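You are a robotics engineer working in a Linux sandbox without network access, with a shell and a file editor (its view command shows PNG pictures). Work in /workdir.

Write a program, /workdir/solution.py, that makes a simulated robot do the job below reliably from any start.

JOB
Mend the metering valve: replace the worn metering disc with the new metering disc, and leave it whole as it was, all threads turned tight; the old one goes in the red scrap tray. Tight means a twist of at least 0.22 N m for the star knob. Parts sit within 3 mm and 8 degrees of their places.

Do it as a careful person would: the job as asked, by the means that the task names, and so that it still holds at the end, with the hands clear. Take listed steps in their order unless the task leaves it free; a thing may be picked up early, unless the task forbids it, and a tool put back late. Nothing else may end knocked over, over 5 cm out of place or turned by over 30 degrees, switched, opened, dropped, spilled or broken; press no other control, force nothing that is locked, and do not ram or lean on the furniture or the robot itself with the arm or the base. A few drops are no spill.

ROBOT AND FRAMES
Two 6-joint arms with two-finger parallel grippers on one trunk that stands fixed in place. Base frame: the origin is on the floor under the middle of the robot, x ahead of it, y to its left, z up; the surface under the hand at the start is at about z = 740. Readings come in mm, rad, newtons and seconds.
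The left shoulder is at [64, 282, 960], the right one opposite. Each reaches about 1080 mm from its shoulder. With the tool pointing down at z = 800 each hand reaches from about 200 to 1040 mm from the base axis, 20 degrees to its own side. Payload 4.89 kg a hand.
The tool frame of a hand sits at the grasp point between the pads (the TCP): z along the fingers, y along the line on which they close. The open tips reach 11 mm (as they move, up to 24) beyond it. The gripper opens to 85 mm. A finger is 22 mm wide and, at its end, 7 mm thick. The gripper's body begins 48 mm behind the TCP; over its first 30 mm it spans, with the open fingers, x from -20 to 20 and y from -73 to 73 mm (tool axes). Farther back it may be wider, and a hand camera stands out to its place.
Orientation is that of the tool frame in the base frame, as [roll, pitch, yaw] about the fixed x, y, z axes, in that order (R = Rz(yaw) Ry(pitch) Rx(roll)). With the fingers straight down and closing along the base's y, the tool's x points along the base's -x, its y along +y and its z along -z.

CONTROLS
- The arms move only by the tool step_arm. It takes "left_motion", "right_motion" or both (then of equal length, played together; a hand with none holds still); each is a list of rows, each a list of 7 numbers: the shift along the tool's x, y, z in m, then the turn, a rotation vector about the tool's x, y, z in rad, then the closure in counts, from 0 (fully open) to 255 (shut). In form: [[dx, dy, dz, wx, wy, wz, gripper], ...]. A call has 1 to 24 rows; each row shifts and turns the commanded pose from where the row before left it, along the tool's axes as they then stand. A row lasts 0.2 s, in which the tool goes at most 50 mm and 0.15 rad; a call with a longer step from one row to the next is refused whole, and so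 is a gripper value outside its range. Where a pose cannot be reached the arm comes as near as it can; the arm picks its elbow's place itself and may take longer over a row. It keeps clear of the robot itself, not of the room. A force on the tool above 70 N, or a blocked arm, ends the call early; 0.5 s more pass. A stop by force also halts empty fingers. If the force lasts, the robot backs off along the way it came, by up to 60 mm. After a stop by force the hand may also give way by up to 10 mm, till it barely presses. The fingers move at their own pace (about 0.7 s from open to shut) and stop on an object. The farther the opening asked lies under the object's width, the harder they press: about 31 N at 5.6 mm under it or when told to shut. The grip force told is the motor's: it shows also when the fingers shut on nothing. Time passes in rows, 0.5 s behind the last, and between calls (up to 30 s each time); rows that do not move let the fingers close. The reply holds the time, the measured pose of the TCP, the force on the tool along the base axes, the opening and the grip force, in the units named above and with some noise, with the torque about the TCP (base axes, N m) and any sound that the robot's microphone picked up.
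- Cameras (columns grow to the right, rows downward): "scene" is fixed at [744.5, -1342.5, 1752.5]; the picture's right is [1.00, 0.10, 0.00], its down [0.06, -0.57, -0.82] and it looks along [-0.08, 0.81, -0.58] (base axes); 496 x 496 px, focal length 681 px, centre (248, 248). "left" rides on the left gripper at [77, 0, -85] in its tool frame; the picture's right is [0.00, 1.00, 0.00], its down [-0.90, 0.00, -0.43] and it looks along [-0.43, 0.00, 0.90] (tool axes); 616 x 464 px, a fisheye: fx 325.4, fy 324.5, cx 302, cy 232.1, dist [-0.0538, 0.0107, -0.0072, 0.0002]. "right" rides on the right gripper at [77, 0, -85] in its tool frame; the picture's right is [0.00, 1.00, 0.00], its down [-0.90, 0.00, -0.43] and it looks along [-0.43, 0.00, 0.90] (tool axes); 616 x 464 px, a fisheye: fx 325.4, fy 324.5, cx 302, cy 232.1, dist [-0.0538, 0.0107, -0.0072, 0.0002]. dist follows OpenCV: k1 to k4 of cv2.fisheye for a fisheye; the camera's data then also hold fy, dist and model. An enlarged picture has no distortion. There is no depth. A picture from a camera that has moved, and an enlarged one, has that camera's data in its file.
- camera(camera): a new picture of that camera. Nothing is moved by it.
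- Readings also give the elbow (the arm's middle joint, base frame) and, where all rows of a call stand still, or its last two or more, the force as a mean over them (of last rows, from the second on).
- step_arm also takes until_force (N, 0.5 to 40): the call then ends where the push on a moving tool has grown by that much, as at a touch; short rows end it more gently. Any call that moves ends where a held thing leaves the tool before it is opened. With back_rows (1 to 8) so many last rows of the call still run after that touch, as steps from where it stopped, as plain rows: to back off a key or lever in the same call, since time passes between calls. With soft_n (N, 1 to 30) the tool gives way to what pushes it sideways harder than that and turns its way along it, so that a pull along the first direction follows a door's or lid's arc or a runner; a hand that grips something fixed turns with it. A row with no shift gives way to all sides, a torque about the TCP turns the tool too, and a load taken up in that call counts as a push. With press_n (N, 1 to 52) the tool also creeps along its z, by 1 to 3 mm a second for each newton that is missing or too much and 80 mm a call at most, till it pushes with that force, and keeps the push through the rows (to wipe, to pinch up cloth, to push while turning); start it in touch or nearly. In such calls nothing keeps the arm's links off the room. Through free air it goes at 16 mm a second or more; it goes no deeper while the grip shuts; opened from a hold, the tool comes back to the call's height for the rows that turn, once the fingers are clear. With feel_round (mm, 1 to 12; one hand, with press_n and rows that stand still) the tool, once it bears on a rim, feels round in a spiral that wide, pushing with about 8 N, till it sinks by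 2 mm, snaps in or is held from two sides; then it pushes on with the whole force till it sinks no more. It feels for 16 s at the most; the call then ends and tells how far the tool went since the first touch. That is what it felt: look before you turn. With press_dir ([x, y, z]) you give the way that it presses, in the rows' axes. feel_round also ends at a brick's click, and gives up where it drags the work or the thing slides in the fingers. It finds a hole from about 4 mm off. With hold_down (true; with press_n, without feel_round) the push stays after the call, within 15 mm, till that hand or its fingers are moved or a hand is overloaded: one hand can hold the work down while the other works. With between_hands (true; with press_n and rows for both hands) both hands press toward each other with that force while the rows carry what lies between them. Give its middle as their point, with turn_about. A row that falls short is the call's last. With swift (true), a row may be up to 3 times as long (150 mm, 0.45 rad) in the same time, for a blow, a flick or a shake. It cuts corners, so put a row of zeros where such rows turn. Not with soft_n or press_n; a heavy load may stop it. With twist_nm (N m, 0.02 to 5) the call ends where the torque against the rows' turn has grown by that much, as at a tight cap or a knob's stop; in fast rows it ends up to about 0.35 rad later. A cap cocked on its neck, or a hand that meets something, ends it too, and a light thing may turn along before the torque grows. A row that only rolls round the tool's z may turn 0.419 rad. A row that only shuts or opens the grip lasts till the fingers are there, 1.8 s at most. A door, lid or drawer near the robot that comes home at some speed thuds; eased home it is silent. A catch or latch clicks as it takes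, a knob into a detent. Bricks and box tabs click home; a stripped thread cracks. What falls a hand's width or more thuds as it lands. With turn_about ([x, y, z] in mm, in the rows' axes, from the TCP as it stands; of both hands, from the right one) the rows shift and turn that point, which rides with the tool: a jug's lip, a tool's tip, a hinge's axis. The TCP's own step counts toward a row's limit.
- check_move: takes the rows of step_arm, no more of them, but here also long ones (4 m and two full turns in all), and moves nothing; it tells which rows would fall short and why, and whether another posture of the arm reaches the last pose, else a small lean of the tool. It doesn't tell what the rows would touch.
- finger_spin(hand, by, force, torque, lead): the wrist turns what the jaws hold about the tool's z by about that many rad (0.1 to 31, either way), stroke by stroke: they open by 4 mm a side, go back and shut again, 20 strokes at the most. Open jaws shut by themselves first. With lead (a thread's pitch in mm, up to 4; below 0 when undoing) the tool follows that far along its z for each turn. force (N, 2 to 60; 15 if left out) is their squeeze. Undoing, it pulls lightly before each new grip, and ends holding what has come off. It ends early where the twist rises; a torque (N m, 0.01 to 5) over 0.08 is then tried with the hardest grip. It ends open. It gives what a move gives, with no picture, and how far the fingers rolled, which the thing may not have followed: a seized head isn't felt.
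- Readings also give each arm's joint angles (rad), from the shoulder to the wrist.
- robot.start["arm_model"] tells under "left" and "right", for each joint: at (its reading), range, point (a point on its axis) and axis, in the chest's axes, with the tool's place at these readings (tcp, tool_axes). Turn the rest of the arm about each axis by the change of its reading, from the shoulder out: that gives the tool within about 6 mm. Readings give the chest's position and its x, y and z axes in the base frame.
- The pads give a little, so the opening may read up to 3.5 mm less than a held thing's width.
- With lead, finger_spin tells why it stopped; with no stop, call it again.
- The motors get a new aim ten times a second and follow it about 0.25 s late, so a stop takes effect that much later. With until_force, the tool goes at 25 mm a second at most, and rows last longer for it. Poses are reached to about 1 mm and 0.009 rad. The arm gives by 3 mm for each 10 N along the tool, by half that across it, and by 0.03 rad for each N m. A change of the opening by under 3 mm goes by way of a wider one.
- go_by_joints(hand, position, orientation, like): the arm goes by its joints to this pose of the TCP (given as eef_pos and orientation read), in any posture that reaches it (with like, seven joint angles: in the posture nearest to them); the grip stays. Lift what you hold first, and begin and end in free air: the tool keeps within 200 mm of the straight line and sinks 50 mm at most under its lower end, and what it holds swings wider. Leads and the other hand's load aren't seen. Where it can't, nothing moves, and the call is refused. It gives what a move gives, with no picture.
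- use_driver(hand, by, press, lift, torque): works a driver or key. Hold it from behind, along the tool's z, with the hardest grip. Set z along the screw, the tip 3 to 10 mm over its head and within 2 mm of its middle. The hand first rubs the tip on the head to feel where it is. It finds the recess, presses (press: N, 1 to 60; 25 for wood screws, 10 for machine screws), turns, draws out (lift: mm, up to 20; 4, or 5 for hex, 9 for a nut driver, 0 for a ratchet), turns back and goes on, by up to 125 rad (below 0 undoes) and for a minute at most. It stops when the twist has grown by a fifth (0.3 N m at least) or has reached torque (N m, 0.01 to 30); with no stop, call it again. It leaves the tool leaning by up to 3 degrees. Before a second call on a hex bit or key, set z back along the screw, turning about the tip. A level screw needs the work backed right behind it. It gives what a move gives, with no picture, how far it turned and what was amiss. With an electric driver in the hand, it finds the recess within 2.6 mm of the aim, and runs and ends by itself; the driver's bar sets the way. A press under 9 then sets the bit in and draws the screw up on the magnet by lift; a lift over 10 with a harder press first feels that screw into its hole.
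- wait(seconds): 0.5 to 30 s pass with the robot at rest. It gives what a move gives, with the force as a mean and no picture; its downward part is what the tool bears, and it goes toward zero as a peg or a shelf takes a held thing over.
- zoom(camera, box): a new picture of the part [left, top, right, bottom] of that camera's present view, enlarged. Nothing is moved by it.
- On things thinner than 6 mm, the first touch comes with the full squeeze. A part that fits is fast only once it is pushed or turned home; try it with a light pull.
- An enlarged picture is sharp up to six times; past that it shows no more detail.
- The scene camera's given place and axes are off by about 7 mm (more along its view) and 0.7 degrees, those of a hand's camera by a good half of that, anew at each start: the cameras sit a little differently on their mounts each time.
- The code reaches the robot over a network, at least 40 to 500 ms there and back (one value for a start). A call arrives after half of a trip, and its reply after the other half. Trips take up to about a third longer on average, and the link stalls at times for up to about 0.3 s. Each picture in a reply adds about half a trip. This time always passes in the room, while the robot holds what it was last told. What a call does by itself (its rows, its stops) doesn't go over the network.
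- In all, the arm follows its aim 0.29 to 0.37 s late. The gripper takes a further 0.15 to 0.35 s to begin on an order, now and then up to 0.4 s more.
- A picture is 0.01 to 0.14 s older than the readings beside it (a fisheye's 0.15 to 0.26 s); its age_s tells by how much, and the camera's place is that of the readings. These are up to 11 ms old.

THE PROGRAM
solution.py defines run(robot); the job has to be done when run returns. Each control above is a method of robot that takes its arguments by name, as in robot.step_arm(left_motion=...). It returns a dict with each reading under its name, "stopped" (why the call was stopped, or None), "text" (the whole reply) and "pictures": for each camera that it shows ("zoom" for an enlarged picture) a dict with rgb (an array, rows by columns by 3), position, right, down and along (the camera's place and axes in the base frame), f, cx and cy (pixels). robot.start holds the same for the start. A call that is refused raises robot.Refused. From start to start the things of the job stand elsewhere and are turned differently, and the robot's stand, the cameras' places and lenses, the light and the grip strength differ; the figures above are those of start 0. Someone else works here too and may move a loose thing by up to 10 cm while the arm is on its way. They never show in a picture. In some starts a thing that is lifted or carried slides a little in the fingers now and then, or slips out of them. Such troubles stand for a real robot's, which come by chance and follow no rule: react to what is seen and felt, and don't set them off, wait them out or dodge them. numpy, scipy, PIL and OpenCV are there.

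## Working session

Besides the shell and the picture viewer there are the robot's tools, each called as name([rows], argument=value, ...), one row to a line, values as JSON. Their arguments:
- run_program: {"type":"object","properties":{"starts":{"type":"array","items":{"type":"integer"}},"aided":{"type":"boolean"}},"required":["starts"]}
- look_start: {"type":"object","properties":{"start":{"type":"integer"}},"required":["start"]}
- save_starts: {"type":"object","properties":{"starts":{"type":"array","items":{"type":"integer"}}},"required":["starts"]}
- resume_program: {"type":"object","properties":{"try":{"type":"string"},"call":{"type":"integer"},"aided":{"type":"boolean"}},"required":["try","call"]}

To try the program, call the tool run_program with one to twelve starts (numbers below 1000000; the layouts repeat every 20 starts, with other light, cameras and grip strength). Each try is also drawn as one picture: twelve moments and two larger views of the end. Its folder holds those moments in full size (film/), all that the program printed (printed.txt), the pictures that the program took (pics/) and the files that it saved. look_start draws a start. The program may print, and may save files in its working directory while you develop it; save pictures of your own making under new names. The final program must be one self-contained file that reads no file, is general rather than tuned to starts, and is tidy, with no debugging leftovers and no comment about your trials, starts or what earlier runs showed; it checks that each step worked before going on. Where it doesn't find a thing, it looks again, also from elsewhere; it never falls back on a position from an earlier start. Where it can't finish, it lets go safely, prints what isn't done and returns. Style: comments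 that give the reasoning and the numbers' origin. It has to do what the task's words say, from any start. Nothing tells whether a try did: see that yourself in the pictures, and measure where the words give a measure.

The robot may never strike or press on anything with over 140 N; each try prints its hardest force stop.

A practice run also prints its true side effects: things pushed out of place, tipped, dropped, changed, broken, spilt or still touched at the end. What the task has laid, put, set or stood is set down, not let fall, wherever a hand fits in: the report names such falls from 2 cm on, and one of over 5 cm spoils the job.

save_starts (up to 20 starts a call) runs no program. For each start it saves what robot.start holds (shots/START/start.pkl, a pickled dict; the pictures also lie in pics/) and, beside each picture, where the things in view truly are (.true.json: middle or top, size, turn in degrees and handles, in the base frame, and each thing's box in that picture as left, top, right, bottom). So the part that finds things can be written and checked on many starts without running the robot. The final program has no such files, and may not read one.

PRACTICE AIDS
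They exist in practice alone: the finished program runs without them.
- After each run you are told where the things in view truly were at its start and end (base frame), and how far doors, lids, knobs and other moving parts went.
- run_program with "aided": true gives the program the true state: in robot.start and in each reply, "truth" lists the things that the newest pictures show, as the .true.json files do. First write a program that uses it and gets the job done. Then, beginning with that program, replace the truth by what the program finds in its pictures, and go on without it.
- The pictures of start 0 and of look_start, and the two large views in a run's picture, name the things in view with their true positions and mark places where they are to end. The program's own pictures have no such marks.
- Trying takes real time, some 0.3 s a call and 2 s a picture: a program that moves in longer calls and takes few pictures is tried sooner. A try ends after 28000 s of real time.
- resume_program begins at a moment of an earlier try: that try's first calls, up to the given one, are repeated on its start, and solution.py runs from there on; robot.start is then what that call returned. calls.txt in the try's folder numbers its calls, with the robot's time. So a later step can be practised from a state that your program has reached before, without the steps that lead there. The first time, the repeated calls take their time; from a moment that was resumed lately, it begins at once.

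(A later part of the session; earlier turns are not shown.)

```bash
cd /workdir && ls runs/014_start2 && cut -c1-230 runs/014_start3/log.txt | head -60
```

```text
calls.txt
film
film.png
fits
log.txt
pics
printed.txt
rec.pkl
solution.py
[  0    0.0] > survey
[  1    1.4]     l  3r c0  p[527.2,295.4,1057.5] q6 -0.02 w85.3 f[0.1,-0.0,-0.1] tq[0.02,-0.01,0.01] 
[  3    3.7]     l  3r c0  p[527.2,295.4,1057.5] q6 -0.02 w85.3 f[-0.1,-0.0,0.0] tq[0.01,0.01,-0.01] 
[  4    3.7]  fit_standing fit001 valve 0.79 [484.8,30.3,738.9] tilt 0.3 yaw 0.1 mid [485.0,30.5,787.9] 2.1s 
[  5    8.0]     l  3r c0  p[527.2,295.4,1057.5] q6 -0.02 w85.3 f[0.1,-0.0,-0.1] tq[0.01,-0.05,-0.02] 
[  6    8.0]  fit_standing fit002 valve 0.23 [783.9,-226.1,737.4] tilt 0.2 yaw 43.2 mid [783.7,-226.2,786.4] 2.2s 
[  7   12.3]     r  3r c0  p[605.1,-183.8,1042.2] q6 0.18 w85.1 f[-0.0,-0.4,-0.1] tq[0.01,-0.02,0.0] 
[  9   14.5]     r  3r c0  p[605.1,-183.8,1042.2] q6 0.18 w85.1 f[-0.0,0.1,-0.0] tq[-0.01,-0.02,-0.04] 
[ 10   14.5]  fit_standing fit003 valve 0.81 [479.2,28.8,746.4] tilt 0.1 yaw -0.0 mid [479.3,28.7,795.4] 2.1s 
[ 11   18.8]     r  3r c0  p[605.1,-183.8,1042.2] q6 0.18 w85.1 f[0.1,-0.1,0.2] tq[0.0,0.01,-0.02] 
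[ 12   18.8]  fit_standing fit004 valve 0.32 [733.6,-139.6,739.0] tilt 0.0 yaw 4.8 mid [733.6,-139.6,788.0] 2.5s 
[ 13   23.3]     r  2r c0  p[604.4,-182.4,1096.4] q6 0.18 w85.1 f[0.0,-0.8,0.4] tq[-0.02,-0.01,-0.01] 
[ 14   28.2]     r 20r c0  p[398.5,-550.3,1097.9] q6 -0.75 w85.1 f[0.2,0.4,0.5] tq[0.0,0.01,0.0] 
[ 15   29.3]     l  1r c0  p[527.1,295.5,1096.5] q6 -0.02 w85.3 f[-0.8,0.6,0.0] tq[-0.02,0.02,0.01] 
[ 17   33.7]     l 16r c0  p[429.7,30.0,1047.9] q6 0.61 w85.3 f[-0.8,-0.2,-0.2] tq[0.02,0.0,-0.02] 
[ 18   35.2]     l  3r c0  p[429.7,30.1,1047.9] q6 0.60 w85.3 f[0.2,-0.0,0.2] tq[0.06,0.01,0.02] 
[ 19   35.2]  fit_leaflet fit005 leaflet 0.78 [663.1,-13.0,742.3] tilt 0.3 yaw 6.8 mid [663.6,-12.7,874.2] 1.0s  | true c [758.0, -5.0, 873.0] z [740.0, 1005.0] tilt 0 yaw -84.0
[ 19   35.2] > calibrate
[ 21   39.6]     l  7r c0  p[503.0,28.6,987.8] q6 0.39 w85.3 f[0.4,-0.6,-0.3] tq[-0.03,-0.01,-0.03] 
[ 22   41.2]     l  3r c0  p[503.0,28.7,987.9] q6 0.39 w85.3 f[0.2,-0.0,0.1] tq[-0.02,0.01,0.01] 
[ 23   41.2]  fit_valve fit006 valve 1.00 [482.0,29.9,736.1] tilt 0.1 yaw 0.4 mid [482.0,30.0,783.6] 0.3s 
[ 25   46.1]     l 14r c0  p[476.1,5.5,889.2] q6 2.02 w85.3 f[0.6,-0.3,0.4] tq[-0.01,0.04,0.03] 
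[ 26   47.7]     l  3r c0  p[476.1,5.6,889.2] q6 2.02 w85.3 f[-0.0,0.1,-0.1] tq[0.01,-0.03,0.03] 
[ 27   47.7]  fit_valve fit007 valve 1.00 [479.9,32.9,737.6] tilt 0.1 yaw 0.4 mid [479.8,32.9,785.1] 0.4s 
[ 28   47.7]     check: left hand would fall short: row 6, 7, 8, 9, 10, 11, 12, 13, 14, 15 (row 6: joint 6 at its end (1 is at the shoulder); short by 2.0 mm and 0.244 rad; another posture of th
[ 29   47.7]     check: left hand would fall short: row 6, 7, 8, 9, 10, 11, 12, 13, 14, 15, 16 (row 6: joint 6 at its end (1 is at the shoulder); short by 2.0 mm and 0.227 rad; another posture o
[ 30   47.7]     check: left hand would fall short: row 6, 7, 8, 9, 10, 11, 12, 13, 14, 15 (row 6: joint 6 at its end (1 is at the shoulder); short by 1.0 mm and 0.279 rad; another posture of th
[ 31   47.7]     check: left hand would fall short: row 6, 7, 8, 9, 10, 11, 12, 13, 14, 15, 16 (row 6: joint 6 at its end (1 is at the shoulder); short by 1.0 mm and 0.105 rad; another posture o
[ 32   47.7]     check: left hand would fall short: row 6, 7, 8, 9, 10, 11, 12, 13, 14, 15 (row 6: joint 6 at its end (1 is at the shoulder); short by 1.0 mm and 0.14 rad; another posture of the
[ 33   47.7]     check: left hand would fall short: row 6, 7, 8, 9, 10, 11, 12, 13, 14, 15 (row 6: joint 6 at its end (1 is at the shoulder); short by 5.0 mm and 0.209 rad; another posture of th
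[ 34   47.7]     check: left hand would fall short: row 6, 7, 8, 9, 10, 11, 12, 13, 14, 15, 16 (row 6: joint 6 at its end (1 is at the shoulder); short by 1.0 mm and 0.262 rad; another posture o
[ 35   47.7]     check: left hand would fall short: row 6, 7, 8, 9, 10, 11, 12, 13, 14, 15, 16 (row 6: joint 6 at its end (1 is at the shoulder); short by 3.0 mm and 0.209 rad; another posture o
[ 36   47.7]     check: left hand would fall short: row 6, 7, 8, 9, 10, 11, 12, 13, 14, 15, 16, 17 (row 6: joint 6 at its end (1 is at the shoulder); short by 2.0 mm and 0.227 rad; another postu
[ 37   47.7]     check: left hand would fall short: row 6, 7, 8, 9, 10, 11, 12, 13, 14, 15, 16 (row 6: joint 6 at its end (1 is at the shoulder); short by 5.0 mm and 0.209 rad; another posture o
[ 38   47.7]     check: left hand would fall short: row 6, 7, 8, 9, 10, 11, 12, 13, 14, 15, 16 (row 6: joint 6 at its end (1 is at the shoulder); short by 1.0 mm and 0.052 rad; another posture o
[ 39   47.7]     check: left hand would fall short: row 6, 7, 8, 9, 10, 11, 12, 13, 14, 15 (row 6: joint 6 at its end (1 is at the shoulder); short by 1.0 mm and 0.175 rad; another posture of th
[ 40   47.7]     check: left hand would fall short: row 6, 7, 8, 9, 10, 11, 12, 13, 14, 15 (row 6: joint 6 at its end (1 is at the shoulder); short by 1.0 mm and 0.087 rad; another posture of th
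[ 41   47.7]     check: left hand would fall short: row 6, 7, 8, 9, 10, 11, 12, 13, 14, 15 (row 6: joint 6 at its end (1 is at the shoulder); short by 5.0 mm and 0.262 rad; another posture of th
[ 42   47.7]     check: left hand would fall short: row 6, 7, 8, 9, 10, 11, 12, 13, 14, 15, 16 (row 6: joint 6 at its end (1 is at the shoulder); short by 2.0 mm and 0.07 rad; another posture of
[ 43   47.7]     check: left hand would fall short: row 6, 7, 8, 9, 10, 11, 12, 13, 14 (row 6: joint 6 at its end (1 is at the shoulder); short by 1.0 mm and 0.14 rad; another posture of the arm
[ 44   47.7]     check: left hand would fall short: row 6, 7, 8, 9, 10, 11, 12, 13, 14, 15 (row 6: joint 6 at its end (1 is at the shoulder); short by 3.0 mm and 0.122 rad; another posture of th
[ 45   47.7]     check: left hand would fall short: row 6, 7, 8, 9, 10, 11, 12, 13, 14, 15 (row 6: joint 6 at its end (1 is at the shoulder); short by 8.0 mm and 0.192 rad; another posture of th
[ 46   47.7]     check: left hand would fall short: row 6, 7, 8, 9, 10, 11, 12, 13, 14, 15, 16, 17 (row 6: joint 6 at its end (1 is at the shoulder); short by 2.0 mm and 0.07 rad; another postur
[ 47   47.7]     check: left hand would fall short: row 6, 7, 8, 9, 10, 11, 12, 13, 14, 15, 16, 17 (row 6: joint 6 at its end (1 is at the shoulder); short by 3.0 mm and 0.209 rad; another postu
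[ 48   47.7]     check: left hand would fall short: row 6, 7, 8, 9, 10, 11, 12, 13, 14, 15, 16, 17 (row 6: joint 6 at its end (1 is at the shoulder); short by 1.0 mm and 0.227 rad; another postu
[ 49   47.7]     check: left hand would fall short: row 6, 7, 8, 9, 10, 11, 12, 13, 14, 15, 16 (row 6: joint 6 at its end (1 is at the shoulder); short by 5.0 mm and 0.175 rad; another posture o
[ 50   47.7]     check: left hand would fall short: row 6, 7, 8, 9, 10, 11, 12, 13, 14, 15, 16 (row 6: joint 6 at its end (1 is at the shoulder); short by 5.0 mm and 0.262 rad; another posture o
[ 51   47.7]     check: left hand would fall short: row 6, 7, 8, 9, 10, 11, 12, 13, 14, 15, 16, 17 (row 6: joint 6 at its end (1 is at the shoulder); short by 4.0 mm and 0.227 rad; another postu
[ 52   47.7]     check: left hand would fall short: row 6, 7, 8, 9, 10, 11, 12, 13, 14, 15, 16 (row 6: joint 6 at its end (1 is at the shoulder); short by 8.0 mm and 0.209 rad; another posture o
[ 53   47.7]     check: left hand would fall short: row 7, 8, 9, 10, 11, 12, 13, 14, 15 (row 7: joint 6 at its end (1 is at the shoulder); short by 5.0 mm and 0.279 rad; another posture of the a
[ 54   47.7]     check: left hand would fall short: row 7, 8, 9, 10, 11, 12, 13, 14, 15, 16 (row 7: joint 6 at its end (1 is at the shoulder); short by 9.0 mm and 0.262 rad; another posture of t
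[ 55   47.7]     check: left hand would fall short: row 6, 7, 8, 9, 10, 11, 12, 13, 14 (row 6: joint 6 at its end (1 is at the shoulder); short by 1.0 mm and 0.07 rad; another posture of the arm
[ 56   47.7]     check: left hand would fall short: row 6, 7, 8, 9, 10, 11, 12, 13, 14 (row 6: joint 6 at its end (1 is at the shoulder); short by 1.0 mm and 0.192 rad; another posture of the ar
[ 57   47.7]     check: left hand would fall short: row 7, 8, 9, 10, 11, 12, 13, 14, 15 (row 7: joint 6 at its end (1 is at the shoulder); short by 9.0 mm and 0.297 rad; another posture of the a
[ 58   47.7]     check: left hand would fall short: row 6, 7, 8, 9, 10, 11, 12, 13, 14, 15 (row 6: joint 6 at its end (1 is at the shoulder); short by 3.0 mm and 0.175 rad; another posture of th
[ 59   47.7]     check: left hand would fall short: row 6, 7, 8, 9, 10, 11, 12, 13, 14, 15 (row 6: joint 6 at its end (1 is at the shoulder); short by 10.0 mm and 0.262 rad; another posture of t
[ 60   47.7]     check: left hand would fall short: row 7, 8, 9, 10, 11, 12, 13, 14, 15, 16 (row 7: joint 6 at its end (1 is at the shoulder); short by 13.0 mm and 0.279 rad; another posture of 
[ 61   47.7]     check: left hand would fall short: row 6, 7, 8, 9, 10, 11, 12, 13, 14 (row 6: joint 6 at its end (1 is at the shoulder); short by 3.0 mm and 0.105 rad; another posture of the ar
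[ 62   47.7]     check: left hand would fall short: row 6, 7, 8, 9, 10, 11, 12, 13, 14, 15 (row 6: joint 6 at its end (1 is at the shoulder); short by 3.0 mm and 0.087 rad; another posture of th
[ 63   47.7]     check: left hand would fall short: row 6, 7, 8, 9, 10, 11, 12, 13, 14, 15, 16, 17 (row 6: joint 6 at its end (1 is at the shoulder); short by 4.0 mm and 0.192 rad; another postu
```

```bash
cd /workdir && grep -v "^\[.*\]     [lr] " runs/014_start2/log.txt | cut -c1-215 | awk 'NR<=175'
```

```text
[  0    0.0] > survey
[  4    4.0]  fit_standing fit001 valve 0.83 [601.1,9.5,747.8] tilt 0.3 yaw 45.4 mid [600.8,9.6,796.8] 2.4s 
[  8   11.3]  fit_standing fit002 valve 0.91 [601.5,3.5,743.2] tilt 0.2 yaw 45.2 mid [601.4,3.6,792.2] 2.7s 
[ 10   16.5]  fit_standing fit003 valve 0.23 [989.6,58.8,738.0] tilt 0.1 yaw -163.6 mid [989.5,58.8,787.0] 2.6s 
[ 17   32.1]  fit_leaflet fit004 leaflet 0.89 [743.5,85.3,743.9] tilt 0.4 yaw 37.3 mid [743.9,84.6,875.8] 1.1s  | true c [818.0, 147.0, 873.0] z [740.0, 1005.0] tilt 0 yaw -53.0
[ 17   32.1] > calibrate
[ 21   38.5]  fit_valve fit005 valve 1.00 [603.8,6.2,742.8] tilt 0.2 yaw 45.2 mid [603.8,6.3,790.3] 0.3s 
[ 25   45.5]  fit_valve fit006 valve 0.99 [603.3,7.3,742.8] tilt 0.2 yaw 45.0 mid [603.2,7.2,790.3] 0.4s 
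[ 29   54.7]  fit_valve fit007 valve 0.99 [601.1,4.7,741.9] tilt 0.1 yaw 45.1 mid [601.1,4.7,789.4] 0.4s 
[ 33   61.8]  fit_valve fit008 valve 0.95 [603.1,5.7,742.6] tilt 0.1 yaw 45.1 mid [603.1,5.7,790.1] 0.4s 
[ 33   61.8] < calibrate right mount [1.6,-1.8,2.3] [-0.06,-0.0,0.27] valve [601.8,6.4,739.8] tilt 0.0 yaw 44.9
[ 33   61.8] > search scrap tray
[ 37   68.1]  fit_leaflet fit009 leaflet 0.87 [743.1,86.5,740.6] tilt 0.5 yaw 37.2 mid [743.7,85.4,872.5] 1.1s  | true c [818.0, 147.0, 873.0] z [740.0, 1005.0] tilt 0 yaw -53.0
[ 37   68.1]  fit_standing fit010 scrap tray 0.78 [726.8,-132.3,739.8] tilt 0.0 yaw 119.5 mid [726.8,-132.3,750.8] 0.3s  | true c [728.0, -130.0, 751.0] z [740.0, 762.0] tilt 0 yaw -61.0
[ 39   72.4]  fit_loose fit011 scrap tray 0.85 [728.8,-130.6,739.8] tilt 0.0 yaw 119.1 mid [728.7,-130.6,750.8] 0.3s  | true c [728.0, -130.0, 751.0] z [740.0, 762.0] tilt 0 yaw -61.0
[ 39   72.4] > search new metering disc
[ 43   77.2]  fit_leaflet fit012 leaflet 0.89 [742.7,86.4,741.1] tilt 0.6 yaw 37.3 mid [743.6,85.2,873.0] 1.1s  | true c [818.0, 147.0, 873.0] z [740.0, 1005.0] tilt 0 yaw -53.0
[ 43   77.2]  fit_standing fit013 new metering disc 0.91 [476.6,142.8,739.8] tilt 0.0 yaw 1.4 mid [476.6,142.8,755.8] 0.2s  | true c [475.0, 144.0, 756.0] z [740.0, 772.0] tilt 0 yaw 0.0
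[ 43   77.2]  fit_standing fit014 new metering disc 0.14 [655.8,-20.5,739.8] tilt 0.0 yaw -2.0 mid [655.8,-20.5,755.8] 0.2s  | true c [475.0, 144.0, 756.0] z [740.0, 772.0] tilt 0 yaw 0.0
[ 43   77.2]  fit_standing fit015 new metering disc 0.27 [211.7,323.1,739.8] tilt 0.0 yaw 38.3 mid [211.7,323.1,755.8] 0.2s  | true c [475.0, 144.0, 756.0] z [740.0, 772.0] tilt 0 yaw 0.0
[ 43   77.2]  fit_standing fit016 new metering disc 0.19 [1066.3,-302.8,739.8] tilt 0.0 yaw 0.5 mid [1066.3,-302.8,755.8] 0.2s  | true c [475.0, 144.0, 756.0] z [740.0, 772.0] tilt 0 yaw 0.0
[ 43   77.2]  fit_standing fit017 new metering disc 0.24 [1092.0,-331.7,739.8] tilt 0.0 yaw 36.4 mid [1092.0,-331.7,755.8] 0.2s  | true c [475.0, 144.0, 756.0] z [740.0, 772.0] tilt 0 yaw 0.0
[ 43   77.2]  fit_standing fit018 new metering disc 0.12 [830.5,-66.0,739.8] tilt 0.0 yaw 32.1 mid [830.5,-66.0,755.8] 0.2s  | true c [475.0, 144.0, 756.0] z [740.0, 772.0] tilt 0 yaw 0.0
[ 43   77.2]  fit_standing fit019 new metering disc 0.17 [157.0,235.5,739.8] tilt 0.0 yaw 39.8 mid [157.0,235.5,755.8] 0.2s  | true c [475.0, 144.0, 756.0] z [740.0, 772.0] tilt 0 yaw 0.0
[ 43   77.2]  fit_standing fit020 new metering disc 0.10 [967.0,-195.1,739.8] tilt 0.0 yaw 33.5 mid [967.0,-195.1,755.8] 0.2s  | true c [475.0, 144.0, 756.0] z [740.0, 772.0] tilt 0 yaw 0.0
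[ 45   82.6]  fit_loose fit021 new metering disc 0.87 [476.3,145.0,739.0] tilt 0.5 yaw -1.4 mid [476.3,144.8,755.0] 0.3s  | true c [475.0, 144.0, 756.0] z [740.0, 772.0] tilt 0 yaw 0.0
[ 45   82.6] > bring star knob
[ 45   82.6] > find star knob
[ 53   94.3]   fit_on_stud  star knob 1.00 [601.5,6.2,817.0] tilt 0.1 yaw 74.8 mid [601.5,6.2,827.5] 0.3s  | true c [601.0, 7.0, 827.0] z [817.0, 838.0] tilt 0 yaw -45.0
[ 53   94.3]  fit_loose fit022 star knob 1.00 [601.5,6.2,817.0] tilt 0.1 yaw 74.8 mid [601.5,6.2,827.5] 0.5s  | true c [601.0, 7.0, 827.0] z [817.0, 838.0] tilt 0 yaw -45.0
[ 53   94.3] > grip star knob
[ 58  101.8]  best_fit fit023 star knob 1.00 [601.5,6.2,816.9] tilt 0.1 yaw 74.7 mid [601.4,6.2,827.4] 0.1s  | true c [601.0, 7.0, 827.0] z [817.0, 838.0] tilt 0 yaw -45.0
[ 68  119.2] < grip hold [-0.4,-0.8,26.2] axis [0.002,-0.002,-1.0] grip 39 tool tilt 0
[ 68  119.2] > lay_aside
[ 68  119.2] > lift
[ 68  119.2] > unscrew
[112  238.8] > set_down
[113  244.1] > let_go
[116  250.0] > find star knob
[124  260.3]  fit_loose fit024 star knob 0.99 [471.0,-28.3,739.8] tilt 0.5 yaw 38.6 mid [471.0,-28.4,750.3] 0.3s  | true c [471.0, -28.0, 750.0] z [740.0, 761.0] tilt 0 yaw 38.0
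[124  260.3] > bring valve cover
[124  260.3] > find valve cover
[132  272.1]   fit_on_stud  valve cover 0.96 [601.6,6.4,791.4] tilt 0.2 yaw 44.7 mid [601.7,6.4,803.9] 1.1s  | true c [606.0, 12.0, 804.0] z [792.0, 817.0] tilt 0 yaw -45.0
[132  272.1]  fit_loose fit025 valve cover 0.96 [601.6,6.4,791.4] tilt 0.2 yaw 44.7 mid [601.7,6.4,803.9] 2.4s  | true c [606.0, 12.0, 804.0] z [792.0, 817.0] tilt 0 yaw -45.0
[132  272.1] > grip valve cover
[137  281.7]  best_fit fit026 valve cover 0.97 [601.7,6.5,790.8] tilt 0.2 yaw 44.7 mid [601.8,6.5,803.3] 0.0s  | true c [606.0, 12.0, 804.0] z [792.0, 817.0] tilt 0 yaw -45.0
[147  299.1] < grip hold [0.8,-0.6,31.3] axis [0.003,-0.001,-1.0] grip 44 tool tilt 0
[147  299.1] > lay_aside
[147  299.1] > lift
[150  307.1] > set_down
[151  312.5] > let_go
[154  318.4] > find valve cover
[162  329.2]  fit_loose fit027 valve cover 0.95 [554.4,-172.0,740.2] tilt 0.3 yaw 44.8 mid [554.4,-172.0,752.7] 1.5s  | true c [559.0, -166.0, 752.0] z [740.0, 765.0] tilt 0 yaw -45.0
[162  329.2] > bring worn metering disc
[162  329.2] > find worn metering disc
[170  343.0]   fit_on_stud  worn metering disc 0.98 [601.3,6.1,776.5] tilt 0.4 yaw 45.3 mid [601.3,6.0,792.5] 0.3s  | true c [601.0, 7.0, 792.0] z [776.0, 808.0] tilt 0 yaw -45.0
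[170  343.0]  fit_loose fit028 worn metering disc 0.98 [601.3,6.1,776.5] tilt 0.4 yaw 45.3 mid [601.3,6.0,792.5] 0.5s  | true c [601.0, 7.0, 792.0] z [776.0, 808.0] tilt 0 yaw -45.0
[170  343.0] > find scrap tray
[178  355.6]  fit_loose fit029 scrap tray 0.89 [728.3,-130.9,739.9] tilt 0.1 yaw 119.1 mid [728.3,-130.9,750.9] 0.6s  | true c [728.0, -130.0, 751.0] z [740.0, 762.0] tilt 0 yaw -61.0
[178  355.6] > grip worn metering disc
[183  364.7]  best_fit fit030 worn metering disc 0.97 [601.2,6.3,776.5] tilt 0.1 yaw 45.3 mid [601.2,6.2,792.5] 0.0s  | true c [601.0, 7.0, 792.0] z [776.0, 808.0] tilt 0 yaw -45.0
[191  379.3] < grip hold [0.2,-0.7,39.1] axis [-0.003,0.002,-1.0] grip 28 tool tilt 0
[191  379.3] > discard
[191  379.3] > lift
[196  389.7]  fit_standing fit031 scrap tray 0.93 [729.1,-130.7,739.7] tilt 0.0 yaw 119.2 mid [729.1,-130.7,750.7] 0.4s  | true c [728.0, -130.0, 751.0] z [740.0, 762.0] tilt 0 yaw -61.0
[196  389.7] > set_down
[197  396.1] > let_go
[200  402.3] > find worn metering disc
[208  412.4]  fit_loose fit032 worn metering disc 0.99 [727.9,-131.1,743.3] tilt 0.4 yaw -0.9 mid [727.8,-131.1,759.3] 0.4s  | true c [727.0, -131.0, 760.0] z [744.0, 776.0] tilt 0 yaw -46.0
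[208  412.4] > find scrap tray
[216  424.6]  fit_loose fit033 scrap tray 0.93 [729.2,-130.8,739.8] tilt 0.0 yaw 119.2 mid [729.2,-130.8,750.8] 0.6s  | true c [728.0, -130.0, 751.0] z [740.0, 762.0] tilt 0 yaw -61.0
[216  424.6] > bring new metering disc
[216  424.6] > find new metering disc
[224  439.1]  fit_loose fit034 new metering disc 0.97 [475.5,143.8,739.8] tilt 0.4 yaw 1.1 mid [475.4,143.7,755.8] 0.5s  | true c [475.0, 144.0, 756.0] z [740.0, 772.0] tilt 0 yaw 0.0
[224  439.1] > grip new metering disc
[229  447.2]  best_fit fit035 new metering disc 0.96 [475.5,143.7,739.7] tilt 0.4 yaw 1.1 mid [475.4,143.7,755.7] 0.0s  | true c [475.0, 144.0, 756.0] z [740.0, 772.0] tilt 0 yaw 0.0
[239  464.2] < grip hold [-0.4,-0.4,39.8] axis [0.001,0.002,-1.0] grip 28 tool tilt 0
[239  464.2] > put_on_stud
[239  464.2] > lift
[242  470.1] > measure_hold
[244  471.7]  fit_held fit036 new metering disc 0.94 [602.1,4.7,849.8] tilt 0.7 yaw -0.2 mid [601.9,4.5,865.8] 0.5s  | true c [601.0, 5.0, 866.0] z [850.0, 883.0] tilt 0 yaw -1.0
[244  471.7] < measure_hold hold [-0.6,-0.6,39.9] axis [0.01,0.005,-1.0] grip 28 tool tilt 0
[248  478.0] > slide_down
[251  488.7] < slide_down True part at [0.2,0.6,35.6]
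[251  488.7] > let_go
[254  494.8] > find new metering disc
[262  505.1]   fit_on_stud  new metering disc 0.98 [601.6,6.4,776.3] tilt 0.3 yaw 44.3 mid [601.5,6.3,792.3] 0.3s  | true c [601.0, 7.0, 792.0] z [776.0, 808.0] tilt 0 yaw -2.0
[262  505.1]  fit_loose fit037 new metering disc 0.98 [601.6,6.4,776.3] tilt 0.3 yaw 44.3 mid [601.5,6.3,792.3] 0.5s  | true c [601.0, 7.0, 792.0] z [776.0, 808.0] tilt 0 yaw -2.0
[262  505.1] > bring valve cover
[262  505.1] > find valve cover
[270  517.8]  fit_loose fit038 valve cover 0.96 [554.5,-172.2,739.7] tilt 0.2 yaw 44.8 mid [554.5,-172.1,752.2] 1.5s  | true c [559.0, -166.0, 752.0] z [740.0, 765.0] tilt 0 yaw -45.0
[270  517.8] > grip valve cover
[275  526.7]  best_fit fit039 valve cover 0.98 [554.3,-172.3,739.1] tilt 0.3 yaw 44.5 mid [554.3,-172.2,751.6] 0.1s  | true c [559.0, -166.0, 752.0] z [740.0, 765.0] tilt 0 yaw -45.0
[283  542.1] < grip hold [0.0,-0.2,30.7] axis [0.0,-0.004,-1.0] grip 44 tool tilt 0
[283  542.1] > put_on_stud
[283  542.1] > lift
[286  548.0] > measure_hold
[288  549.7]  fit_held fit040 valve cover 0.96 [602.1,6.1,850.4] tilt 0.2 yaw 44.8 mid [602.1,6.1,862.9] 0.6s  | true c [607.0, 12.0, 864.0] z [851.0, 877.0] tilt 0 yaw -45.0
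[288  549.7] < measure_hold hold [0.0,-0.8,31.4] axis [-0.003,-0.001,-1.0] grip 44 tool tilt 0
[292  556.0] > slide_down
[295  565.3] < slide_down True part at [0.4,0.1,50.9]
[295  565.3] > let_go
[298  571.6] > find valve cover
[306  582.2]   fit_on_stud  valve cover 0.97 [601.8,6.5,791.5] tilt 0.6 yaw 44.7 mid [601.9,6.7,804.0] 1.1s  | true c [607.0, 13.0, 804.0] z [792.0, 817.0] tilt 0 yaw -45.0
[306  582.2]  fit_loose fit041 valve cover 0.97 [601.8,6.5,791.5] tilt 0.6 yaw 44.7 mid [601.9,6.7,804.0] 2.4s  | true c [607.0, 13.0, 804.0] z [792.0, 817.0] tilt 0 yaw -45.0
[306  582.2] > bring star knob
[306  582.2] > find star knob
[314  596.2]  fit_loose fit042 star knob 0.99 [470.7,-28.6,740.3] tilt 0.7 yaw 38.2 mid [470.9,-28.6,750.8] 0.3s  | true c [471.0, -28.0, 750.0] z [740.0, 761.0] tilt 0 yaw 38.0
[314  596.2] > grip star knob
[319  604.0]  best_fit fit043 star knob 1.00 [470.8,-28.6,740.1] tilt 0.3 yaw 38.2 mid [470.8,-28.6,750.6] 0.0s  | true c [471.0, -28.0, 750.0] z [740.0, 761.0] tilt 0 yaw 38.0
[329  621.2] < grip hold [0.1,-0.2,27.4] axis [-0.002,0.005,-1.0] grip 39 tool tilt 0
[329  621.2] > fasten
[329  621.2] > put_on_stud
[329  621.2] > lift
[332  626.7] > measure_hold
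[334  628.4]  fit_held fit044 star knob 1.00 [602.2,5.7,850.3] tilt 0.4 yaw 45.0 mid [602.2,5.7,860.8] 0.3s  | true c [602.0, 6.0, 861.0] z [850.0, 872.0] tilt 1 yaw 45.0
[334  628.4] < measure_hold hold [-0.2,-0.7,27.5] axis [-0.006,0.01,-1.0] grip 39 tool tilt 0
[338  634.6] > slide_down
[340  639.2] < slide_down True part at [-0.3,0.6,84.6]
[340  639.2] > let_go
[343  645.4] > find star knob
[351  655.9]   fit_on_stud  star knob 1.00 [601.5,6.3,824.5] tilt 0.2 yaw 44.9 mid [601.5,6.3,835.0] 0.2s  | true c [601.0, 7.0, 835.0] z [824.0, 845.0] tilt 0 yaw 45.0
[351  655.9]  fit_loose fit045 star knob 1.00 [601.5,6.3,824.5] tilt 0.2 yaw 44.9 mid [601.5,6.3,835.0] 0.4s  | true c [601.0, 7.0, 835.0] z [824.0, 845.0] tilt 0 yaw 45.0
[351  655.9] > grip star knob
[356  663.7]  best_fit fit046 star knob 1.00 [601.4,6.3,824.3] tilt 0.1 yaw 45.0 mid [601.4,6.3,834.8] 0.0s  | true c [601.0, 7.0, 835.0] z [824.0, 845.0] tilt 0 yaw 45.0
[366  680.6] < grip hold [-0.0,-0.9,26.7] axis [0.002,0.004,-1.0] grip 39 tool tilt 0
[366  680.6] > fasten
[401  798.6] > twist
[405  803.6] < twist -0.028
[409  811.0] > twist
[413  816.1] < twist -0.072
[417  822.9] > twist
[421  828.0] < twist -0.040
[425  834.2] > twist
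[429  839.3] < twist -0.027
[433  846.1] > twist
[437  851.2] < twist -0.051
[441  859.0] > twist
[445  864.0] < twist 0.014
[449  871.0] > twist
[453  876.2] < twist -0.043
[457  883.0] > twist
[461  887.9] < twist -0.025
[465  894.2] > twist
[469  899.2] < twist -0.060
[473  905.5] > twist
[477  910.5] < twist -0.062
[481  918.2] > twist
[485  923.3] < twist -0.058
[489  929.5] > twist
[493  934.6] < twist -0.088
[497  941.1] > twist
[501  946.1] < twist -0.097
[505  952.1] > twist
[509  957.1] < twist -0.122
[509  957.1] > tighten
[509  957.1] > twist
[513  962.2] < twist -0.071
[514  963.4] > twist
[518  968.4] < twist 0.056
[519  969.7] > twist
[523  974.9] < twist 0.172
[524  976.1] > twist
[528  981.4] < twist 0.184
[529  982.7] > twist
[533  987.7] < twist 0.258
[534  989.0] > twist
[538  994.4] < twist 0.280
[539  995.6] > twist
[543 1000.6] < twist 0.330
[544 1001.8] > twist
[548 1006.9] < twist 0.390
[549 1008.1] > twist
[553 1013.1] < twist 0.351
[554 1014.6] > twist
```

```bash
cd /workdir && awk -F'[][]' '{split($2,a," "); if (a[1]>=53 && a[1]<=116) print}' runs/014_start2/log.txt | cut -c1-190 | grep -v fit
```

```text
[ 53   94.3] > grip star knob
[ 55   98.1]     r  5r c0  p[601.3,6.2,888.8] q6 -0.84 w85.2 f[-0.2,0.3,-0.2] tq[0.0,0.03,-0.01] 
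[ 56  100.1]     r  2r c96  p[601.5,6.1,888.9] q6 -0.84 w53.2 f[0.3,0.1,0.0] tq[0.04,-0.03,0.01] 
[ 57  101.8]     r  3r c96  p[601.5,6.2,888.9] q6 -0.84 w53.2 f[-0.0,-0.1,0.3] tq[-0.01,-0.01,-0.01] 
[ 59  103.9]     r  1r c96  p[601.5,6.2,888.0] q6 -0.84 w53.2 f[-0.5,0.7,-1.1] tq[-0.01,0.01,0.01] 
[ 60  105.2]     r  1r c96  p[602.6,6.4,888.9] q6 -0.84 w53.2 f[-0.3,0.8,-0.2] tq[0.01,0.01,-0.02] 
[ 61  106.5]     r  1r c96  p[601.3,6.2,888.0] q6 -0.83 w53.2 f[-0.4,0.6,-0.1] tq[0.0,0.02,0.0] 
[ 62  107.8]     r  1r c96  p[602.5,7.3,888.5] q6 -0.83 w53.2 f[-0.3,0.2,-0.2] tq[-0.01,0.01,0.0] 
[ 63  112.1]     r 16r c96 {'until_force': 6} p[601.5,5.3,844.0] q6 -0.84 w53.2 f[-0.7,-0.3,0.5] tq[-0.02,-0.04,0.01] 
[ 64  113.3]     r  1r c96  p[602.4,7.0,843.1] q6 -0.84 w53.2 f[0.2,0.1,-0.7] tq[-0.01,0.05,0.0] 
[ 65  114.6]     r  1r c96  p[601.4,6.7,843.3] q6 -0.83 w53.2 f[-0.2,-0.4,0.5] tq[0.03,0.03,-0.01] 
[ 66  115.9]     r  1r c96  p[601.6,6.1,843.6] q6 -0.84 w53.2 f[0.0,-0.1,0.1] tq[0.06,-0.01,0.03] 
[ 67  117.2]     r  1r c96  p[601.4,6.1,843.5] q6 -0.83 w53.2 f[-0.1,-0.3,-0.1] tq[0.0,0.02,-0.02] 
[ 68  119.2]     r  2r c255  p[600.9,6.3,843.2] q6 -0.83 w38.4 f[-1.9,-0.6,0.6] tq[-0.04,0.0,0.0] 
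[ 68  119.2] < grip hold [-0.4,-0.8,26.2] axis [0.002,-0.002,-1.0] grip 39 tool tilt 0
[ 68  119.2] > lay_aside
[ 68  119.2] > lift
[ 68  119.2] > unscrew
[ 69  121.0]     r  5r c255 {'until_force': 4} p[600.9,6.3,843.2] q6 -0.83 w38.4 f[-1.7,0.0,-0.6] tq[0.01,-0.04,-0.05] stopped in row 4 (right hand): the force on the tool changed by as much
[ 70  123.0]     r  2r c96  p[601.8,6.6,843.1] q6 -0.83 w53.0 f[-0.5,0.0,0.2] tq[-0.02,0.02,-0.02] 
[ 71  125.7]     r  8r c96  p[601.7,6.2,842.9] q6 2.31 w53.0 f[0.2,0.2,0.1] tq[-0.01,0.0,0.03] 
[ 72  128.2]     r  2r c255  p[600.8,6.4,842.9] q6 2.31 w38.3 f[-2.5,-0.1,0.8] tq[0.04,0.21,-0.04] 
[ 73  131.9]     r 13r c255  p[600.3,7.3,844.3] q6 -2.62 w38.3 f[-4.7,4.9,0.6] tq[-0.16,0.06,-0.06] 
[ 74  133.6]     r  5r c255 {'until_force': 4} p[600.3,7.3,844.3] q6 -2.62 w38.3 f[-3.9,2.4,0.4] tq[-0.02,-0.01,-0.01] stopped in row 4 (right hand): the force on the tool changed by as much
[ 75  135.8]     r  2r c96  p[600.2,7.3,844.3] q6 -2.62 w53.2 f[-0.2,-0.1,-0.1] tq[0.02,-0.01,-0.01] 
[ 76  139.7]     r 14r c96  p[601.7,6.0,843.8] q6 2.62 w53.2 f[-0.5,-0.3,0.2] tq[-0.02,-0.01,0.03] 
[ 77  141.5]     r  2r c255  p[600.9,6.7,844.1] q6 2.62 w40.0 f[-2.6,0.3,1.2] tq[-0.02,0.21,0.02] 
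[ 78  145.5]     r 14r c255  p[600.4,7.1,845.0] q6 -2.62 w40.0 f[-1.8,2.2,0.2] tq[-0.08,0.21,-0.01] 
[ 79  147.2]     r  5r c255 {'until_force': 4} p[600.4,7.1,845.0] q6 -2.62 w40.0 f[0.4,0.8,0.2] tq[0.0,0.05,-0.04] stopped in row 4 (right hand): the force on the tool changed by as much as 
[ 80  149.1]     r  2r c96  p[601.8,6.3,845.2] q6 -2.62 w53.6 f[-0.7,0.5,-0.1] tq[-0.05,0.02,-0.03] 
[ 81  153.0]     r 14r c96  p[601.6,6.3,846.0] q6 2.62 w53.6 f[-0.5,-0.1,0.0] tq[-0.01,0.02,0.0] 
[ 82  155.5]     r  2r c255  p[600.9,7.1,846.3] q6 2.62 w38.4 f[-2.4,1.7,0.3] tq[-0.03,-0.02,-0.01] 
[ 83  159.3]     r 14r c255  p[601.1,6.9,847.3] q6 -2.62 w38.4 f[-2.4,2.7,-0.5] tq[-0.08,0.13,-0.01] 
[ 84  161.1]     r  5r c255 {'until_force': 4} p[601.1,6.9,847.3] q6 -2.62 w38.4 f[-0.4,2.9,0.3] tq[-0.05,0.02,0.01] stopped in row 4 (right hand): the force on the tool changed by as much a
[ 85  163.2]     r  2r c96  p[601.4,5.7,847.2] q6 -2.62 w53.0 f[-0.0,0.9,-0.2] tq[-0.02,-0.02,0.03] 
[ 86  167.0]     r 14r c96  p[601.7,5.7,847.2] q6 2.62 w53.0 f[0.2,0.7,-0.1] tq[-0.01,0.0,-0.01] 
[ 87  169.1]     r  2r c255  p[600.7,6.3,847.3] q6 2.62 w38.0 f[-1.9,1.0,0.7] tq[-0.04,0.19,-0.04] 
[ 88  173.0]     r 14r c255  p[600.4,7.1,848.4] q6 -2.62 w38.0 f[-3.2,2.0,-1.8] tq[-0.11,0.12,0.0] 
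[ 89  175.1]     r  5r c255 {'until_force': 4} p[600.5,7.2,848.4] q6 -2.62 w38.0 f[-3.7,3.7,0.8] tq[-0.02,-0.03,-0.02] stopped in row 5 (right hand): the force on the tool changed by as much
[ 90  177.3]     r  2r c96  p[600.4,7.2,848.4] q6 -2.62 w53.3 f[-0.1,0.0,-0.3] tq[-0.02,0.01,-0.02] 
[ 91  181.2]     r 14r c96  p[601.5,6.6,848.6] q6 2.62 w53.3 f[0.4,0.3,0.0] tq[-0.01,-0.03,0.01] 
[ 92  183.7]     r  2r c255  p[600.7,6.7,848.9] q6 2.62 w40.0 f[-0.3,2.1,0.3] tq[0.01,0.01,0.02] 
[ 93  187.7]     r 14r c255  p[600.7,7.1,849.8] q6 -2.62 w40.0 f[-2.6,2.4,-0.1] tq[-0.11,0.18,-0.07] 
[ 94  189.4]     r  5r c255 {'until_force': 4} p[600.7,7.2,849.8] q6 -2.62 w40.0 f[-0.4,3.6,-0.8] tq[-0.05,0.01,-0.01] stopped in row 4 (right hand): the force on the tool changed by as much
[ 95  191.3]     r  2r c96  p[601.8,6.6,850.0] q6 -2.62 w53.8 f[-0.2,1.0,-0.4] tq[0.03,0.02,0.0] 
[ 96  195.2]     r 14r c96  p[601.7,6.6,849.8] q6 2.62 w53.8 f[-0.5,-0.5,-0.1] tq[0.0,0.0,0.01] 
[ 97  197.2]     r  2r c255  p[601.0,7.1,850.2] q6 2.62 w38.2 f[-2.2,1.2,0.4] tq[-0.05,-0.09,0.04] 
[ 98  201.1]     r 14r c255  p[600.4,7.0,851.2] q6 -2.62 w36.8 f[-6.1,3.9,2.7] tq[0.02,0.14,-0.04] 
[ 99  202.1]     r  4r c255 {'until_force': 4} p[600.4,7.0,851.2] q6 -2.62 w36.8 f[-2.4,2.9,0.3] tq[-0.04,-0.05,-0.05] stopped in row 1 (right hand): the force on the tool changed by as much
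[100  204.4]     r  2r c96  p[600.4,7.0,851.2] q6 -2.63 w53.0 f[-0.1,0.4,0.0] tq[0.0,-0.01,-0.04] 
[101  208.3]     r 14r c96  p[601.8,6.2,851.3] q6 2.62 w53.0 f[-0.3,0.4,-0.6] tq[0.01,0.01,0.0] 
[102  211.0]     r  2r c255  p[601.0,6.7,851.5] q6 2.62 w39.6 f[-2.2,1.3,0.4] tq[0.02,0.2,-0.01] 
[103  214.8]     r 14r c255  p[600.8,7.1,852.5] q6 -2.62 w39.6 f[-3.7,2.4,1.5] tq[-0.07,0.01,-0.03] 
[104  216.6]     r  4r c255 {'until_force': 4} p[600.8,7.1,852.5] q6 -2.62 w39.6 f[0.0,3.6,-0.4] tq[-0.23,0.02,-0.04] stopped in row 4 (right hand): the force on the tool changed by as much 
[105  218.7]     r  2r c96  p[601.8,6.3,852.4] q6 -2.62 w53.4 f[-0.4,0.9,0.1] tq[0.01,-0.02,-0.02] 
[106  222.5]     r 14r c96  p[601.7,6.3,852.0] q6 2.62 w53.4 f[0.3,0.1,-0.7] tq[-0.02,-0.02,0.0] 
[107  225.0]     r  2r c255  p[600.9,6.9,852.4] q6 2.62 w39.5 f[-2.6,1.8,0.4] tq[0.01,0.02,0.0] 
[108  228.9]     r 14r c255  p[601.1,6.6,853.7] q6 -2.62 w39.5 f[-1.6,2.6,0.4] tq[0.07,0.02,-0.02] 
[109  230.9]     r  5r c255 {'until_force': 4} p[601.0,6.2,856.8] q6 -2.62 w39.5 f[-1.3,2.2,-0.2] tq[0.09,0.04,-0.01] 
[110  233.2]     r  6r c255 {'until_force': 15} p[601.6,5.7,878.3] q6 -2.62 w39.5 f[0.1,-0.1,0.8] tq[0.02,0.0,0.03] 
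[112  238.8]     r 20r c255  p[470.7,-27.6,806.1] q6 -0.25 w39.5 f[-0.2,-0.1,0.2] tq[0.0,0.03,0.0] 
[112  238.8] > set_down
[113  244.1]     r 24r c255 {'until_force': 3} p[470.8,-27.6,768.2] q6 -0.26 w39.5 f[0.2,0.6,0.6] tq[0.0,-0.01,0.04] stopped in row 22 (right hand): the force on the tool changed by as much 
[113  244.1] > let_go
[114  245.8]     r  2r c94  p[470.7,-27.7,768.2] q6 -0.26 w53.8 f[0.1,0.1,0.1] tq[0.04,0.06,0.01] 
[115  248.0]     r  6r c94  p[470.4,-27.6,832.6] q6 -0.26 w53.8 f[0.5,-0.3,0.1] tq[0.03,-0.01,0.02] 
[116  250.0]     r  2r c0  p[470.5,-27.6,832.6] q6 -0.26 w85.1 f[0.1,0.1,-0.0] tq[0.01,-0.01,0.01] 
[116  250.0] > find star knob
```

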